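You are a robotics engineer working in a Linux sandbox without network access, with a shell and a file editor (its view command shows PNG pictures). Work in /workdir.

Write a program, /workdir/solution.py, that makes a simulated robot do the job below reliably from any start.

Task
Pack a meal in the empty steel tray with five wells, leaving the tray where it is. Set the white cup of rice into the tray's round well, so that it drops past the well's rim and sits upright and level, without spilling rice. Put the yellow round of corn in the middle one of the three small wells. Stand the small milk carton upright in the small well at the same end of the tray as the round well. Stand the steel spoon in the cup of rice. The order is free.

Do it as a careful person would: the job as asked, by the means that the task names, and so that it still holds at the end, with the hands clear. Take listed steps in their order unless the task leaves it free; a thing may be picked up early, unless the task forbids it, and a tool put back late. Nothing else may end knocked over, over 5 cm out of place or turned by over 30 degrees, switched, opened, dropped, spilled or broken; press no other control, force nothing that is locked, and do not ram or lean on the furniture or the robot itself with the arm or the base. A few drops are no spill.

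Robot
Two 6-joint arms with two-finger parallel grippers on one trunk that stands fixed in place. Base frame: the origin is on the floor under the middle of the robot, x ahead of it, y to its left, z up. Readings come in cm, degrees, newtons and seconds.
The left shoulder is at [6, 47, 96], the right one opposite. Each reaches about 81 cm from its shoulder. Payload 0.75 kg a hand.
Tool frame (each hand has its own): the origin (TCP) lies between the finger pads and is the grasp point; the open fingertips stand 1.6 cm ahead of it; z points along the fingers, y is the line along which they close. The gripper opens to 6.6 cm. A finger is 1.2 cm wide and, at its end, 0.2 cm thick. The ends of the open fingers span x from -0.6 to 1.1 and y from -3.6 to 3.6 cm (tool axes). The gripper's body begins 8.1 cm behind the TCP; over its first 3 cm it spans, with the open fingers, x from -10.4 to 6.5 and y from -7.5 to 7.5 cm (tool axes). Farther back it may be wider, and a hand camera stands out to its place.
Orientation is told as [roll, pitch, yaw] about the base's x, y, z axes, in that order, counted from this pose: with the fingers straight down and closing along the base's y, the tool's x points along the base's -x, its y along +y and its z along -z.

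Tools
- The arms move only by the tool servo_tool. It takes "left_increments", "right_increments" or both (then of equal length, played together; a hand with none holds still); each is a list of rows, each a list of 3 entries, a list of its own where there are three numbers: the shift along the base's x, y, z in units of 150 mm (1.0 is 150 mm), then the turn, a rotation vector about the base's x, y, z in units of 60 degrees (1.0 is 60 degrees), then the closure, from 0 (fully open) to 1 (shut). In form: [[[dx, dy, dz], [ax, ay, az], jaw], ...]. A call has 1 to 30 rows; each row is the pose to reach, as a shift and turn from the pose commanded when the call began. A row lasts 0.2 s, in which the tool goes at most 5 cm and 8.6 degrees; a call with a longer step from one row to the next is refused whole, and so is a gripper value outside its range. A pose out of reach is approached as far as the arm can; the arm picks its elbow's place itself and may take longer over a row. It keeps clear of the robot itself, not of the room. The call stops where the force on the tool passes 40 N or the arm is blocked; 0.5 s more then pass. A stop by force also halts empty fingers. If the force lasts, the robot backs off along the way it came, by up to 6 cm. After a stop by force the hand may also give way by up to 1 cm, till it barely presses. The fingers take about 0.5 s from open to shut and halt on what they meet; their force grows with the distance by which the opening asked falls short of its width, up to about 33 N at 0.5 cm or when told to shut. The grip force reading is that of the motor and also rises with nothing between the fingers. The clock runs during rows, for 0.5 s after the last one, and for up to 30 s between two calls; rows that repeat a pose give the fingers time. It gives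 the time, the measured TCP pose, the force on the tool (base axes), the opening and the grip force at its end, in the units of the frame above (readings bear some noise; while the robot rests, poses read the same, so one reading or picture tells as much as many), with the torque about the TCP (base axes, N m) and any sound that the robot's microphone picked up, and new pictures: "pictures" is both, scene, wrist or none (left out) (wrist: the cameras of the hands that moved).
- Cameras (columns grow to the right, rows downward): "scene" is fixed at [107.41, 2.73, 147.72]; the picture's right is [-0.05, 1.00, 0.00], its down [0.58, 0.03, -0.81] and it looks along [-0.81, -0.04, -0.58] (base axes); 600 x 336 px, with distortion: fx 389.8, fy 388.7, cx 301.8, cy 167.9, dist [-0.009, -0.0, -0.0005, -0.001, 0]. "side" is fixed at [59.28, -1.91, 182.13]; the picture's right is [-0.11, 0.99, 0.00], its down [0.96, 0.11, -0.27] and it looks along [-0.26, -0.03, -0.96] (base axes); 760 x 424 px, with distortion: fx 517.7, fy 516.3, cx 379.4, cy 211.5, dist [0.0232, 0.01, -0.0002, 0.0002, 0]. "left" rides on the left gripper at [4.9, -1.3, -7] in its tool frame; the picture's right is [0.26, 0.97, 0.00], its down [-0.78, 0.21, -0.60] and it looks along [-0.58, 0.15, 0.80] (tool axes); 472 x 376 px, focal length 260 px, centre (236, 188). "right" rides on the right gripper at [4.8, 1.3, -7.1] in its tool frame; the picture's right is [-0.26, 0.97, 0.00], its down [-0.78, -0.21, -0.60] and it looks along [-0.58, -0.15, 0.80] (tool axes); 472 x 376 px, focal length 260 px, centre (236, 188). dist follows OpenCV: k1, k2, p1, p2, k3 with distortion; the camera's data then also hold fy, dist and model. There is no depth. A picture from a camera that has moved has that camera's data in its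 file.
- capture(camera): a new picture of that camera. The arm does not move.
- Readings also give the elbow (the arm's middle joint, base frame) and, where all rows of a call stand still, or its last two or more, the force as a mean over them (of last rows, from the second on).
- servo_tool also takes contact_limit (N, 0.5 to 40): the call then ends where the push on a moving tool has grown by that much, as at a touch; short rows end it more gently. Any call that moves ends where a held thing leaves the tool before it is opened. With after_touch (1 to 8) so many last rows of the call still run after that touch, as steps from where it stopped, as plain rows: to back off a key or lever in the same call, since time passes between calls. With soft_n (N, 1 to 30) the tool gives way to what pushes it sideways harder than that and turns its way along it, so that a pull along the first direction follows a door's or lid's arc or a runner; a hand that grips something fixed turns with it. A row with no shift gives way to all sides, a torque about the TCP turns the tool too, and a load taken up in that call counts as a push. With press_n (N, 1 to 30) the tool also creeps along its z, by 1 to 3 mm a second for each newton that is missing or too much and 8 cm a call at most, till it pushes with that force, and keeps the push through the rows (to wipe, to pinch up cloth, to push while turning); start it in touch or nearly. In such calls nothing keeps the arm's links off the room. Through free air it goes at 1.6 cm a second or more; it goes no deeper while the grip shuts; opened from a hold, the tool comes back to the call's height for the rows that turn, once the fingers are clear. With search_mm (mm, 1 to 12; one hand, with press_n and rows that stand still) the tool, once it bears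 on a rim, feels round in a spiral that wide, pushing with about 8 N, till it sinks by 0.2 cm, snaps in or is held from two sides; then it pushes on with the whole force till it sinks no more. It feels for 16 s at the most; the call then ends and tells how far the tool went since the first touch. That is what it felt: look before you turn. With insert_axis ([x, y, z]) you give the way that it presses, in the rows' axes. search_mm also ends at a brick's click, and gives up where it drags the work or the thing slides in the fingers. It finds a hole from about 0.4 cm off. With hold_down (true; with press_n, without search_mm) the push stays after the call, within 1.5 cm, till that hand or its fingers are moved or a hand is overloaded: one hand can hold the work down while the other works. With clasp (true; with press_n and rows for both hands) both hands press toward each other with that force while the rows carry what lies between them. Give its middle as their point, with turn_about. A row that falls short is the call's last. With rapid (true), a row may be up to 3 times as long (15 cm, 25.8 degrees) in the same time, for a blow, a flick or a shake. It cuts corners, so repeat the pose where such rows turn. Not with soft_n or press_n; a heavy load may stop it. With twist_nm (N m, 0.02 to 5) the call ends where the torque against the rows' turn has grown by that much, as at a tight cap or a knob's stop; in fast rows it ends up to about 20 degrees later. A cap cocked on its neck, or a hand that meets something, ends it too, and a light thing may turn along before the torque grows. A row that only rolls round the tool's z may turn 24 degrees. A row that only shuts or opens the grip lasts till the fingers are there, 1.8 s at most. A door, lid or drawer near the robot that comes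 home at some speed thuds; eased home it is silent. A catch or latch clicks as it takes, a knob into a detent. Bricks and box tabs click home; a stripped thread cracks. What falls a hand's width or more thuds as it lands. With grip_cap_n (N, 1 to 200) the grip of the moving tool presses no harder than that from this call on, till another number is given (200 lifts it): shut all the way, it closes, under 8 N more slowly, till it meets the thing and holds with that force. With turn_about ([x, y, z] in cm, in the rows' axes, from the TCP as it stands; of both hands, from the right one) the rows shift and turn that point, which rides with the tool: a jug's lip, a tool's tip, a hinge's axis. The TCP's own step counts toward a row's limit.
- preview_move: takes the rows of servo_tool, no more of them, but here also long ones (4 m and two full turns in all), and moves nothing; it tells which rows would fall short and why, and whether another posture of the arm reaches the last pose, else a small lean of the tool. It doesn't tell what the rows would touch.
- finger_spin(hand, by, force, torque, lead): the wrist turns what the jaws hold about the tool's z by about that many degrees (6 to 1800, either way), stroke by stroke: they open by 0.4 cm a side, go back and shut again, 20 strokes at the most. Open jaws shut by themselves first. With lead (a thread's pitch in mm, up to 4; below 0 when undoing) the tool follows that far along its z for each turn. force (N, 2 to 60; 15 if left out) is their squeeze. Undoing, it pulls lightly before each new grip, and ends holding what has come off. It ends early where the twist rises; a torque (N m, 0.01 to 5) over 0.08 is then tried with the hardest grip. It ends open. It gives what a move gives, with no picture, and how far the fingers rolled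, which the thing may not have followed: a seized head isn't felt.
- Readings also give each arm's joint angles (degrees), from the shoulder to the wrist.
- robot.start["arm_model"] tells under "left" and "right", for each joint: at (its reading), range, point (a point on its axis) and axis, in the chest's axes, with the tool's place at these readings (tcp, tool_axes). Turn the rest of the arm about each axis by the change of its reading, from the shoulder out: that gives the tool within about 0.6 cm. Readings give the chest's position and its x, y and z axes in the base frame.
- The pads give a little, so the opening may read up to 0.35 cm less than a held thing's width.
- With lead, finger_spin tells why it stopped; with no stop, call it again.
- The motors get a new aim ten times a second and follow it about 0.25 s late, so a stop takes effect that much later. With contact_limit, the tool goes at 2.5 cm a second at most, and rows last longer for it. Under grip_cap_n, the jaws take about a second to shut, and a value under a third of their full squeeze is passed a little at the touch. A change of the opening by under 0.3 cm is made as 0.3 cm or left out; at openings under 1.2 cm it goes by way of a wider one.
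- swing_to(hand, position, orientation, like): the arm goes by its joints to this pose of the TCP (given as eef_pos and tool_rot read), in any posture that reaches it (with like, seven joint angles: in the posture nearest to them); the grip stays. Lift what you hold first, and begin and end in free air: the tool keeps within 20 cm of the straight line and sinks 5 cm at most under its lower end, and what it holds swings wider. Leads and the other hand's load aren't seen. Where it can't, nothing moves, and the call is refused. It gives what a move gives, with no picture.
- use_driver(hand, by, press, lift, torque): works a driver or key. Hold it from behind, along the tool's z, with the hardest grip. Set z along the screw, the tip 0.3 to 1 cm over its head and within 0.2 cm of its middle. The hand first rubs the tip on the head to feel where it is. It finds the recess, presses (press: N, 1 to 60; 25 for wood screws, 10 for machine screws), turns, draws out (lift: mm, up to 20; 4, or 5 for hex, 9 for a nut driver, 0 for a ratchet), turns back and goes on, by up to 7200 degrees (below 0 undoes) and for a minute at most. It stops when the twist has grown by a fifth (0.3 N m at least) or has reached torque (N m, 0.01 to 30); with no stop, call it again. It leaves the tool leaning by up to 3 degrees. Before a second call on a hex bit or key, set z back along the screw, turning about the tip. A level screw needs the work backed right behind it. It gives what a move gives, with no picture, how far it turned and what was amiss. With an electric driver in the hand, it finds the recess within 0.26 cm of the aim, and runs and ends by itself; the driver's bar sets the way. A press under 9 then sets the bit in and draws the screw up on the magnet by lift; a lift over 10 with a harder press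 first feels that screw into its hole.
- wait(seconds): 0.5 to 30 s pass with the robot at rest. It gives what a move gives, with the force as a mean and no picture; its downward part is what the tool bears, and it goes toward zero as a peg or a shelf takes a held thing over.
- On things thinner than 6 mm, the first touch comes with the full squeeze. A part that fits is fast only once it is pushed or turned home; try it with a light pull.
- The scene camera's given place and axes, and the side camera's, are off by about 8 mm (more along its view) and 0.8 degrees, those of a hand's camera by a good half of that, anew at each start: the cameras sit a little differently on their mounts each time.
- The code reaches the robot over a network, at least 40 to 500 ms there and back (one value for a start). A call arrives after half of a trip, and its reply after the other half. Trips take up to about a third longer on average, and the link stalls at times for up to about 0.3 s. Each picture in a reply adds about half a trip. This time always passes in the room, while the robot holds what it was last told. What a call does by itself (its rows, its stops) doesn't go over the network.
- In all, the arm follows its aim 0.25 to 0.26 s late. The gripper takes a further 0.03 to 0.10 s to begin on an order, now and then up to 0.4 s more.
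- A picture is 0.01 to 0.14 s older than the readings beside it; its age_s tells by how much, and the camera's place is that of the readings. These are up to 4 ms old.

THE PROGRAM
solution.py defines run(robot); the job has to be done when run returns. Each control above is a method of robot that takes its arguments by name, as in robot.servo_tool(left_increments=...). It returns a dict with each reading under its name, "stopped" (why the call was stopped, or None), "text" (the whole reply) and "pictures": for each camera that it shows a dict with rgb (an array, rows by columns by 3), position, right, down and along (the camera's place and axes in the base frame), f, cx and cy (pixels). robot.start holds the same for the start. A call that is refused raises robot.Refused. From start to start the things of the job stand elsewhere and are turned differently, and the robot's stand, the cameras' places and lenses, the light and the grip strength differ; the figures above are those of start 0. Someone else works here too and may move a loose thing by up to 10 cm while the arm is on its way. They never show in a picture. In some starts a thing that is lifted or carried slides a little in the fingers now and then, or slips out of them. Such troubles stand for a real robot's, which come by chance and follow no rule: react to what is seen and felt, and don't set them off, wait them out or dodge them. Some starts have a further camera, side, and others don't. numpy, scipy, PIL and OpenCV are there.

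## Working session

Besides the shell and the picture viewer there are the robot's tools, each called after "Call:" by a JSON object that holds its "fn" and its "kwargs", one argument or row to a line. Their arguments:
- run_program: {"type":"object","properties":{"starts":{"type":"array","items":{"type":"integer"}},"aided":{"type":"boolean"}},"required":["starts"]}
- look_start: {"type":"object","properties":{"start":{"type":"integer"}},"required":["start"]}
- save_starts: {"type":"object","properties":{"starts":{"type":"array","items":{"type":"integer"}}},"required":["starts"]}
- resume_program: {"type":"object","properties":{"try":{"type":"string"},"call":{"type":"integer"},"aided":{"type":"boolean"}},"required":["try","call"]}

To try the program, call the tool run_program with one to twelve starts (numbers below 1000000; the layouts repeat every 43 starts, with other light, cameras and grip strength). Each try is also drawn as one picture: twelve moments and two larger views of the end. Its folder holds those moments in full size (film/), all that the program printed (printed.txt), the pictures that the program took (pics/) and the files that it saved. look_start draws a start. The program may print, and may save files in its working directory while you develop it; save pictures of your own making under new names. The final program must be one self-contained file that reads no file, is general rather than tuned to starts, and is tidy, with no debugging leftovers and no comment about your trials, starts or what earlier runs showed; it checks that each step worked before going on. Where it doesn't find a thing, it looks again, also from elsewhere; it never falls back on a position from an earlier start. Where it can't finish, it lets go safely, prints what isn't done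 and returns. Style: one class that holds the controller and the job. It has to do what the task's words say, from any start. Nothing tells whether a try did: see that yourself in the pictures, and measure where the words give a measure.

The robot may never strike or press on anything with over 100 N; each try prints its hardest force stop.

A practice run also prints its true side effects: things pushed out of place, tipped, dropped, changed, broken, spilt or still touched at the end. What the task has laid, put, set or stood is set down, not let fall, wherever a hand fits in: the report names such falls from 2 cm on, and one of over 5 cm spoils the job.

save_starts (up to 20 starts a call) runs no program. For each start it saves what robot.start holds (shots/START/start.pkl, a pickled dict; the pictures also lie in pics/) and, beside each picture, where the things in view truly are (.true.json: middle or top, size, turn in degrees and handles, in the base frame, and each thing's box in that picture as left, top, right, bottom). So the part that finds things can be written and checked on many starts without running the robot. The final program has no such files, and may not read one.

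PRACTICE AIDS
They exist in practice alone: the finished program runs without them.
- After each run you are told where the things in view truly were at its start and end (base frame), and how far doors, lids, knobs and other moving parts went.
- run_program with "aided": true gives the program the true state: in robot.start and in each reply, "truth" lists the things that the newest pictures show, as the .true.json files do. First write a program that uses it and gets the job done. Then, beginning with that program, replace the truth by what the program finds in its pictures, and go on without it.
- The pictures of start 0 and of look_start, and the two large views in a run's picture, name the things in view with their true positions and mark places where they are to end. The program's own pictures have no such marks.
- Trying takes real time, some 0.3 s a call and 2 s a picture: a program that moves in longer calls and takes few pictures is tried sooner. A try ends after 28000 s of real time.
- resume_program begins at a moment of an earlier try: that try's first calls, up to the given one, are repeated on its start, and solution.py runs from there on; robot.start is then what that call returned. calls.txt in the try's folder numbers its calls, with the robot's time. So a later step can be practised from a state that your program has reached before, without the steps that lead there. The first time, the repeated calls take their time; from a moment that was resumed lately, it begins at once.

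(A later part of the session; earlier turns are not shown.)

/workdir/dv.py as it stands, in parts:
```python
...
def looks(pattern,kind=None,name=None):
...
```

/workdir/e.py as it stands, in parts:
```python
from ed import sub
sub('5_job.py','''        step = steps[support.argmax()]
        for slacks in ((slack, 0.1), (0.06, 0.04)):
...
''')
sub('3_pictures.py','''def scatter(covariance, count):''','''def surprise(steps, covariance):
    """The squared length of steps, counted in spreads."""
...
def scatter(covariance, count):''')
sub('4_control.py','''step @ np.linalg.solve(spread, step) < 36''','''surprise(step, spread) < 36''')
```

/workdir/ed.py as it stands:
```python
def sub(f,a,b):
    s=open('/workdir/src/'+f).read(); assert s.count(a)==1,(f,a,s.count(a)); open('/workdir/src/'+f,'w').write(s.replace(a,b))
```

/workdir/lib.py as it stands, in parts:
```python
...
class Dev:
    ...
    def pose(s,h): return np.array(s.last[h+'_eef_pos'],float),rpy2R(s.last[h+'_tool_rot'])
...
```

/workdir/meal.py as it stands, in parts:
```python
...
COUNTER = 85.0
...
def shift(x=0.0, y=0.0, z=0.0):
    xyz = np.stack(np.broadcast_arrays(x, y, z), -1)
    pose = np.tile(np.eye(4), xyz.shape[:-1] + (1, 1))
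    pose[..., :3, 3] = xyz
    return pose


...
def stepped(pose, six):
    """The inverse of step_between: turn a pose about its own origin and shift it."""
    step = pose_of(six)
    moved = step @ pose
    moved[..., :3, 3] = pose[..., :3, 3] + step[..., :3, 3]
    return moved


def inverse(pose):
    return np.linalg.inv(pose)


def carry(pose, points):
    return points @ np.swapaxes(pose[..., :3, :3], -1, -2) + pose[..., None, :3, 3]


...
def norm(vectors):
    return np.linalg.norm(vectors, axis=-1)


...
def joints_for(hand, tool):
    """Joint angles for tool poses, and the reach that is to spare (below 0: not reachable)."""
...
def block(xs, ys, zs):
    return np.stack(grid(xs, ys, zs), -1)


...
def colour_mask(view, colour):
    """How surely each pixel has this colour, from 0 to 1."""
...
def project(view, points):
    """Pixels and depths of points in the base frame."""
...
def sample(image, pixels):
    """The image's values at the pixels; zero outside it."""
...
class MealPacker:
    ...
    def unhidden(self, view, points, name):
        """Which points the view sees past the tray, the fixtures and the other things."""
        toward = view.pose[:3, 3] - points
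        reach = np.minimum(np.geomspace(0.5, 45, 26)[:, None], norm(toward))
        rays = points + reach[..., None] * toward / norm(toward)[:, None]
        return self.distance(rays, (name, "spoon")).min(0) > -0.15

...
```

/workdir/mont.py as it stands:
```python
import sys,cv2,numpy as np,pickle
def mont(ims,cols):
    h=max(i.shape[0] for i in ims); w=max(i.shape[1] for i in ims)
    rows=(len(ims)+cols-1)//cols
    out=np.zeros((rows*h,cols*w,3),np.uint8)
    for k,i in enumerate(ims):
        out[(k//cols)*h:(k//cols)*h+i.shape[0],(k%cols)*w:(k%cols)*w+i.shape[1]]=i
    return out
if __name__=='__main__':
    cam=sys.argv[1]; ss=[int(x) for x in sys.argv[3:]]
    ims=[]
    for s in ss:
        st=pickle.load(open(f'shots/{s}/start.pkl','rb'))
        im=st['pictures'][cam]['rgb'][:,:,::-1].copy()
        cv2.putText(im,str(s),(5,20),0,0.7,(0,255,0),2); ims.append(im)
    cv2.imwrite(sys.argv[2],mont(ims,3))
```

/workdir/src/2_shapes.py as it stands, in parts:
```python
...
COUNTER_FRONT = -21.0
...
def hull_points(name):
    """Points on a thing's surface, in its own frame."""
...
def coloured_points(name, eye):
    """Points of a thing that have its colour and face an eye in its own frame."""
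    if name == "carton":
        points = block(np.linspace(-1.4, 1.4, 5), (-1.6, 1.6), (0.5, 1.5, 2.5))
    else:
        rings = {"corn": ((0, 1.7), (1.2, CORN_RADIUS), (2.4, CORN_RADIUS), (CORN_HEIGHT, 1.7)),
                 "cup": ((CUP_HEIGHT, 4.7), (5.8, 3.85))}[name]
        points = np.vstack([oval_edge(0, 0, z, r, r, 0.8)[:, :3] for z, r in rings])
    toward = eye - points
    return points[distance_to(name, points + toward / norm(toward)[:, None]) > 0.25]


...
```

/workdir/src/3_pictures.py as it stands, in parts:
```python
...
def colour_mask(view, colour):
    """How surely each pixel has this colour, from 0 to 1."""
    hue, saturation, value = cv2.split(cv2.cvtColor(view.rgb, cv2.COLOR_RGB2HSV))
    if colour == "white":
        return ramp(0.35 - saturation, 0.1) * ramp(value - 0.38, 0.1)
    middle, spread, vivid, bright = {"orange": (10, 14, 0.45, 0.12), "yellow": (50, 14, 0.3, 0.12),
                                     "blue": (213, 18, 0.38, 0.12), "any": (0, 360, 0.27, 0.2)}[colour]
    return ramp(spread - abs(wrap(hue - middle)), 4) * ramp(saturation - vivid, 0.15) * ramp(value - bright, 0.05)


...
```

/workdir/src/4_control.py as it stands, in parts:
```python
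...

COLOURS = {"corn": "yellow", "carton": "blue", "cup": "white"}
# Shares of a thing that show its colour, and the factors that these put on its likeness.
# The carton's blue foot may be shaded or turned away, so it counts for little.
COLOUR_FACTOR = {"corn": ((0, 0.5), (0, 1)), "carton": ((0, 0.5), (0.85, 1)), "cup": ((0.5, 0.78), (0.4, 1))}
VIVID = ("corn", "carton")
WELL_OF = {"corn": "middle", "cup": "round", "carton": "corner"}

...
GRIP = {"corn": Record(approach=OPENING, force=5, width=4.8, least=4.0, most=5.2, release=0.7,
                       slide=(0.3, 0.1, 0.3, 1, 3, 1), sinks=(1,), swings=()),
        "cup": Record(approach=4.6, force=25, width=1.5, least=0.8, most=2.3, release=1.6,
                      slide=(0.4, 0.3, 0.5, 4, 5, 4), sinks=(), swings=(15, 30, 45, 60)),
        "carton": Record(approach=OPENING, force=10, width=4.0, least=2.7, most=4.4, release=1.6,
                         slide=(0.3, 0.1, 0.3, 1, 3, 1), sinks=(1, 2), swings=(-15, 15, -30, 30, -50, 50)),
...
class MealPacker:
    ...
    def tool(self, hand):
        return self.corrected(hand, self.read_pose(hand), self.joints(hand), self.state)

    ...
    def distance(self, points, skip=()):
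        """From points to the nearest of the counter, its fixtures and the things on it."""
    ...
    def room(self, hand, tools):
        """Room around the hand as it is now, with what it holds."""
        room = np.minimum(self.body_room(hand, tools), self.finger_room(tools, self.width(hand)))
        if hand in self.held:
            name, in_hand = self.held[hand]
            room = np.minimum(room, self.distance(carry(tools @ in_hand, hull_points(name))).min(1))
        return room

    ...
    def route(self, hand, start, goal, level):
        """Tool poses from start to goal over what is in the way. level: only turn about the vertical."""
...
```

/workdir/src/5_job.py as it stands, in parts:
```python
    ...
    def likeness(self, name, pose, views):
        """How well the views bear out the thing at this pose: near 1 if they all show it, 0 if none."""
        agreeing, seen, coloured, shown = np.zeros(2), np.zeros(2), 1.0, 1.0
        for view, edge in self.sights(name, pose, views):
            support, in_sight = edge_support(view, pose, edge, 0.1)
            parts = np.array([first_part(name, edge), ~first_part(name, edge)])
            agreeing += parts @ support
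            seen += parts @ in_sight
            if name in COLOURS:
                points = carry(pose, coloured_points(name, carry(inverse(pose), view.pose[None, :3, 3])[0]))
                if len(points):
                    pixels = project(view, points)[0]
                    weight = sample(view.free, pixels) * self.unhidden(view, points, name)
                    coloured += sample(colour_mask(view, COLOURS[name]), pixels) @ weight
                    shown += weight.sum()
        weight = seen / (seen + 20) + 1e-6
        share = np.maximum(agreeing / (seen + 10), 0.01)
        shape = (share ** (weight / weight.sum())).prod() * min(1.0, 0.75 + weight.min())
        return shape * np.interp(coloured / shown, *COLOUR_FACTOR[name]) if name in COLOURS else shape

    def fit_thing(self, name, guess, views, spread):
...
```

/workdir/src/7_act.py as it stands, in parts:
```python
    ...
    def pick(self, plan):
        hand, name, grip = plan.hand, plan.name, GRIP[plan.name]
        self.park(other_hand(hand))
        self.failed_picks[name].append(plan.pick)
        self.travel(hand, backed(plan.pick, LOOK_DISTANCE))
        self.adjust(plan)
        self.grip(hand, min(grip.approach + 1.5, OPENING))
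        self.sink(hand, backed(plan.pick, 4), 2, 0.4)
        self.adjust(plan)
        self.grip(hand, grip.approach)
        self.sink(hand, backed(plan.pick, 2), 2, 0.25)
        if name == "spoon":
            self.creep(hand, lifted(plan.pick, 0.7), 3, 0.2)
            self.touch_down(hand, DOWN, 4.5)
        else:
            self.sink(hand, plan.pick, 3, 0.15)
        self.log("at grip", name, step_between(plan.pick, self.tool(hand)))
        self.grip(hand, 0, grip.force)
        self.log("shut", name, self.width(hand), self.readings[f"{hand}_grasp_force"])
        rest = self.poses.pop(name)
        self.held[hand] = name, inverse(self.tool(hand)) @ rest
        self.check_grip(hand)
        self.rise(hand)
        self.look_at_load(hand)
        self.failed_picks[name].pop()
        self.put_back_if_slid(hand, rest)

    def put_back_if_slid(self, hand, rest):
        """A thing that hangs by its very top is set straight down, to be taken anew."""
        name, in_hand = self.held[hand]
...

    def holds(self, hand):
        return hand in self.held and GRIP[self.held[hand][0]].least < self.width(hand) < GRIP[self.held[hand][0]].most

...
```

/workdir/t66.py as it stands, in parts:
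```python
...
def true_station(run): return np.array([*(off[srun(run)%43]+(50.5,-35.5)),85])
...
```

```bash
cd /workdir; cat > t71.py <<'E'
from t66 import *
import re
rows=[]
for run in sorted(glob.glob('runs/03[012]*')):
    Ls=[L for L in pickle.load(open(run+'/looks.pkl','rb')) if L['kind']=='load']
    log=pickle.load(open(run+'/log.pkl','rb')); front=true_station(run)[0]-21
    for L in Ls:
        (h,(name,inh)),=L['held'].items(); k=L['k']+1; tool=L['tool']; P=[]
        mid=carry(inh,np.array([[0,0,{'cup':3.5,'corn':1.8,'carton':4.75,'spoon':0.3}[name]]]))
        while log[k][0]=='servo_tool':
            R=np.array([np.r_[15*np.array(x[0]),60*np.array(x[1])] for x in log[k][1][h+'_increments']])
            T=stepped(tool,R); P.append(carry(T,mid)[:,0]); tool=T[-1]; k+=1
            if len(R)<25: break
        P=np.vstack(P)
        if norm(P[-1]-P[0])<6: continue
        s=np.r_[0,np.cumsum(norm(np.diff(P,axis=0)))]
        near=(P[:,0]-front<6)
        rows.append((name,run[5:],P[0,0]-front,(P[:,0]-front).min(),P[:,2].max()-85,(P[near,2].max()-85) if near.any() else 0,np.diff(s)[near[1:]].sum(),s[-1]))
for n in THINGS:
    R=np.array([r[2:] for r in rows if r[0]==n]); print(n,len(R),'start, min x, max z, max z near edge, length near edge, length')
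    print(np.percentile(R,(0,10,50,90,100),axis=0).round(0).T)
E
python t71.py
```

```text
corn 48 start, min x, max z, max z near edge, length near edge, length
[[ 5.  7. 15. 23. 27.]
 [ 5.  7. 13. 20. 26.]
 [ 8.  9. 10. 15. 20.]
 [ 0.  0.  0.  0. 15.]
 [ 0.  0.  0.  0.  5.]
 [13. 16. 25. 37. 45.]]
cup 40 start, min x, max z, max z near edge, length near edge, length
[[ 4.  6. 11. 24. 28.]
 [ 4.  6. 10. 19. 24.]
 [11. 11. 13. 14. 21.]
 [ 0.  0.  0.  1. 12.]
 [ 0.  0.  0.  0.  4.]
 [ 7. 21. 28. 40. 46.]]
carton 36 start, min x, max z, max z near edge, length near edge, length
[[ 1.  2.  6. 10. 12.]
 [-1.  2.  6. 10. 11.]
 [12. 12. 14. 16. 31.]
 [ 0.  0.  0. 16. 31.]
 [ 0.  0.  0.  7. 32.]
 [14. 17. 27. 48. 81.]]
spoon 37 start, min x, max z, max z near edge, length near edge, length
[[ 1.  2.  3.  6. 10.]
 [-2.  1.  2.  5.  9.]
 [20. 20. 22. 25. 25.]
 [ 0. 20. 21. 25. 25.]
 [ 0. 16. 20. 28. 30.]
 [31. 38. 50. 55. 60.]]
```

```bash
cd /workdir; cat > t72.py <<'E'
from dv import *
bowl=block((4,5,6),(-0.8,0,0.8),[0.4])
R=[]
for L in looks('03[12]*',None,'spoon'):
    c=s=1.0
    for v in L.views:
        P=carry(L.pose,bowl); px=project(v,P)[0]; w=sample(v.free,px)*L.m.unhidden(v,P,'spoon')
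        c+=(1-sample(colour_mask(v,'any'),px))@w; s+=w.sum()
    R.append((c/s,L.run,L.k,L.kind,L.pose[:3,3].round(0)))
R.sort(key=lambda r:r[0])
for r in R[:16]: print(round(r[0],2),*r[1:])
print(len(R))
E
python t72.py
```

```text
0.4 032_start204 263 search [41. 26. 85.]
0.49 032_start204 208 search [41. 26. 85.]
0.68 031_start154 194 settled [ 53. -23.  93.]
0.71 031_start156 163 settled [38.  6. 93.]
0.8 031_start155 149 load [ 48.  -8. 102.]
0.82 032_start202 248 settled [58. 16. 94.]
0.84 031_start156 148 load [ 38.   5. 102.]
0.86 032_start197 205 settled [ 47. -16.  94.]
0.88 031_start161 183 settled [63. -6. 93.]
0.89 031_start182 207 settled [ 66. -12.  93.]
0.9 032_start161 174 settled [62. -7. 93.]
0.94 032_start189 185 load [ 58.  -7. 102.]
0.94 031_start160 157 load [ 41.  -3. 102.]
0.95 032_start189 199 settled [57. -7. 93.]
0.95 032_start194 206 settled [51. -5. 93.]
0.95 032_start200 154 load [ 51.  -3. 102.]
153
```

```bash
cd /workdir; python - <<'E'
from ed import sub
sub('2_shapes.py','''    """Points of a thing that have its colour and face an eye in its own frame."""
''','''    """Points of a thing that have its colour and face an eye in its own frame."""
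    if name == "spoon":
        return block((4, 5, 6), (-0.8, 0, 0.8), [0.4])
''')
sub('3_pictures.py','''    hue, saturation, value = cv2.split(''','''    if colour == "plain":
        return 1 - colour_mask(view, "any")
    hue, saturation, value = cv2.split(''')
sub('4_control.py','''"cup": "white"}''','''"cup": "white", "spoon": "plain"}''')
sub('4_control.py','''COLOUR_FACTOR = {"corn": ((0, 0.5), (0, 1)), "carton": ((0, 0.5), (0.85, 1)), "cup": ((0.5, 0.78), (0.4, 1))}
''','''COLOUR_FACTOR = {"corn": ((0, 0.5), (0, 1)), "carton": ((0, 0.5), (0.85, 1)),
                 "cup": ((0.5, 0.78), (0.4, 1)), "spoon": ((0.45, 0.65), (0.5, 1))}
''')
sub('5_job.py','''            if name in COLOURS:
                points = carry(pose, coloured_points(name, carry(inverse(pose), view.pose[None, :3, 3])[0]))
                if len(points):
                    pixels = project(view, points)[0]
                    weight = sample(view.free, pixels) * self.unhidden(view, points, name)
                    coloured += sample(colour_mask(view, COLOURS[name]), pixels) @ weight
                    shown += weight.sum()
''','''            points = carry(pose, coloured_points(name, carry(inverse(pose), view.pose[None, :3, 3])[0]))
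            if len(points):
                pixels = project(view, points)[0]
                weight = sample(view.free, pixels) * self.unhidden(view, points, name)
                coloured += sample(colour_mask(view, COLOURS[name]), pixels) @ weight
                shown += weight.sum()
''')
sub('5_job.py',''' if name in COLOURS else shape
''','''
''')
sub('7_act.py','''        self.put_back_if_slid(hand, rest)

''','''        self.put_back_if_slid(hand, rest)
        self.bring_inward(hand)

''')
sub('7_act.py','''    def holds(self, hand):''','''    def bring_inward(self, hand):
        """Takes a load away from the counter's front edge while it is still low."""
        name, in_hand = self.held[hand]
        steps = block(np.arange(10), np.arange(-10, 11, 2), [0])
        tools = shift(*steps.T) @ self.tool(hand)
        below = carry(tools @ in_hand, hull_points(name)) * (1, 1, 0) + (0, 0, COUNTER + 1)
        to_edge = below[..., 0].min(1) - self.station[0] - COUNTER_FRONT
        to_things = self.distance(below, ("counter",)).min(1)
        merit = np.minimum(np.minimum(to_edge, to_things + 2), 8) - 0.2 * norm(steps)
        merit[(self.room(hand, tools) < 2.5) | (joints_for(hand, tools)[1] < 1.5)] = -np.inf
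        best = merit.argmax()
        self.log("inward", name, steps[best], to_edge[0], to_edge[best], to_things[best])
        if to_edge[0] < 5 and steps[best, 0] > 1:
            self.travel(hand, tools[best], 2.0)

    def holds(self, hand):''')
E
sh build.sh; python final.py; cat > t73.py <<'E'
from t66 import *
seen=set()
for L in looks('03[12]*','load'):
    if (L.run,L.name) in seen: continue
    seen.add((L.run,L.name)); m=L.m; (h,(name,inh)),=m.held.items(); m.width=lambda h:GRIP[name].width; m.station=true_station(L.run)
    out=[]
    m.log=lambda *a: out.extend(np.round(x,1) for x in a[2:])
    def travel(hand,goal,pace):
        path,score=m.route(hand,m.tool(hand),goal,name!='spoon'); out.append(f'route {score:.1f} rise {path[:,2,3].max()-path[0,2,3]:.1f}'); print(L.run,name,*out)
    m.travel=travel; m.bring_inward(h)
    if len(out)==4 and out[1]<5: print(L.run,name,*out,'STAYS')
E
time python t73.py
```

```text
1635 lines; longer than 120: []
031_start154 carton [3 0 0] 4.1 7.1 5.5 route 3.0 rise 0.0
031_start154 spoon [6 0 0] -0.1 5.9 4.9 route 3.0 rise 0.0
031_start155 carton [4 6 0] 4.8 8.8 6.0 route 3.0 rise 0.0
031_start155 spoon [4 0 0] 1.8 5.8 4.9 route 3.0 rise 0.0
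031_start156 carton [ 9 10  0] -1.0 8.0 5.7 route 2.9 rise 2.0
031_start156 spoon [  7 -10   0] -0.9 6.1 3.8 route 2.9 rise 2.0
031_start157 spoon [5 0 0] 2.0 7.0 5.2 route 3.0 rise 0.0
031_start158 cup [4 2 0] 4.2 8.2 5.4 route 3.0 rise 0.0
031_start158 spoon [ 7 -4  0] 0.6 7.6 5.8 route 3.0 rise 0.0
031_start159 corn [5 0 0] 3.1 8.1 7.1 route 3.0 rise 0.0
031_start159 carton [8 8 0] 0.6 8.6 5.8 route 3.0 rise 0.0
031_start159 spoon [3 0 0] 0.9 3.9 2.2 route 3.0 rise 0.0
031_start160 carton [8 8 0] 0.4 8.4 7.2 route 3.0 rise 0.0
031_start160 spoon [2 0 0] 1.4 3.4 2.1 route 2.9 rise 2.0
031_start161 spoon [ 5 -8  0] 3.1 8.1 5.9 route 3.0 rise 0.0
031_start178 carton [4 0 0] 4.4 8.4 12.8 route 3.0 rise 0.0
031_start178 spoon [ 6 -2  0] 1.0 7.0 5.1 route 3.0 rise 0.0
031_start182 cup [2 0 0] 4.1 6.1 4.2 route 3.0 rise 0.0
031_start182 spoon [2 0 0] 4.8 6.8 5.8 route 3.0 rise 0.0
031_start187 cup [8 4 0] -0.8 7.2 4.8 route 3.0 rise 0.0
031_start187 carton [ 5 -4  0] 3.2 8.2 6.2 route 3.0 rise 0.0
031_start187 spoon [ 7 -4  0] 0.7 7.7 5.1 route 3.0 rise 0.0
032_start161 cup [3 0 0] 5.0 8.0 5.9 route 3.0 rise 0.0
032_start161 spoon [ 4 -6  0] 3.3 7.3 5.6 route 3.0 rise 0.0
032_start172 carton [4 6 0] 4.5 8.5 5.9 route 3.0 rise 0.0
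032_start172 spoon [5 2 0] -0.3 4.7 3.6 route 3.0 rise 0.0
032_start180 cup [6 6 0] 1.5 7.5 5.1 route 3.0 rise 0.0
032_start180 carton [6 0 0] 2.0 8.0 11.3 route 3.0 rise 0.0
032_start180 spoon [5 4 0] 1.5 6.5 4.6 route 3.0 rise 0.0
032_start181 cup [4 0 0] 4.6 8.6 6.2 route 3.0 rise 0.0
032_start181 carton [7 4 0] 1.6 8.6 5.9 route 3.0 rise 0.0
032_start181 spoon [2 0 0] 0.4 2.4 3.1 route 3.0 rise 0.0
032_start188 spoon [ 7 -8  0] 1.5 8.5 6.0 route 3.0 rise 0.0
032_start189 carton [ 6 -2  0] 2.5 8.5 8.0 route 3.0 rise 0.0
032_start189 spoon [1 0 0] 2.2 3.2 2.0 STAYS
032_start194 cup [1 0 0] 4.9 5.9 4.4 STAYS
032_start194 spoon [6 0 0] -1.0 5.0 2.3 route 3.0 rise 0.0
032_start197 carton [3 0 0] 4.1 7.1 5.7 route 3.0 rise 0.0
032_start197 spoon [  8 -10   0] -0.0 8.0 5.5 route 3.0 rise 0.0
032_start200 spoon [5 0 0] 2.4 7.4 4.9 route 3.0 rise 0.0
032_start202 corn [5 0 0] 3.0 8.0 7.3 route 3.0 rise 0.0
032_start202 carton [8 8 0] 0.4 8.4 6.1 route 3.0 rise 0.0
032_start202 spoon [ 4 -4  0] 0.1 4.1 1.8 route 3.0 rise 0.0
032_start204 spoon [ 5 -8  0] 3.2 8.2 5.7 route 3.0 rise 0.0
real	0m28.346s
user	0m28.520s
sys	0m0.778s
```

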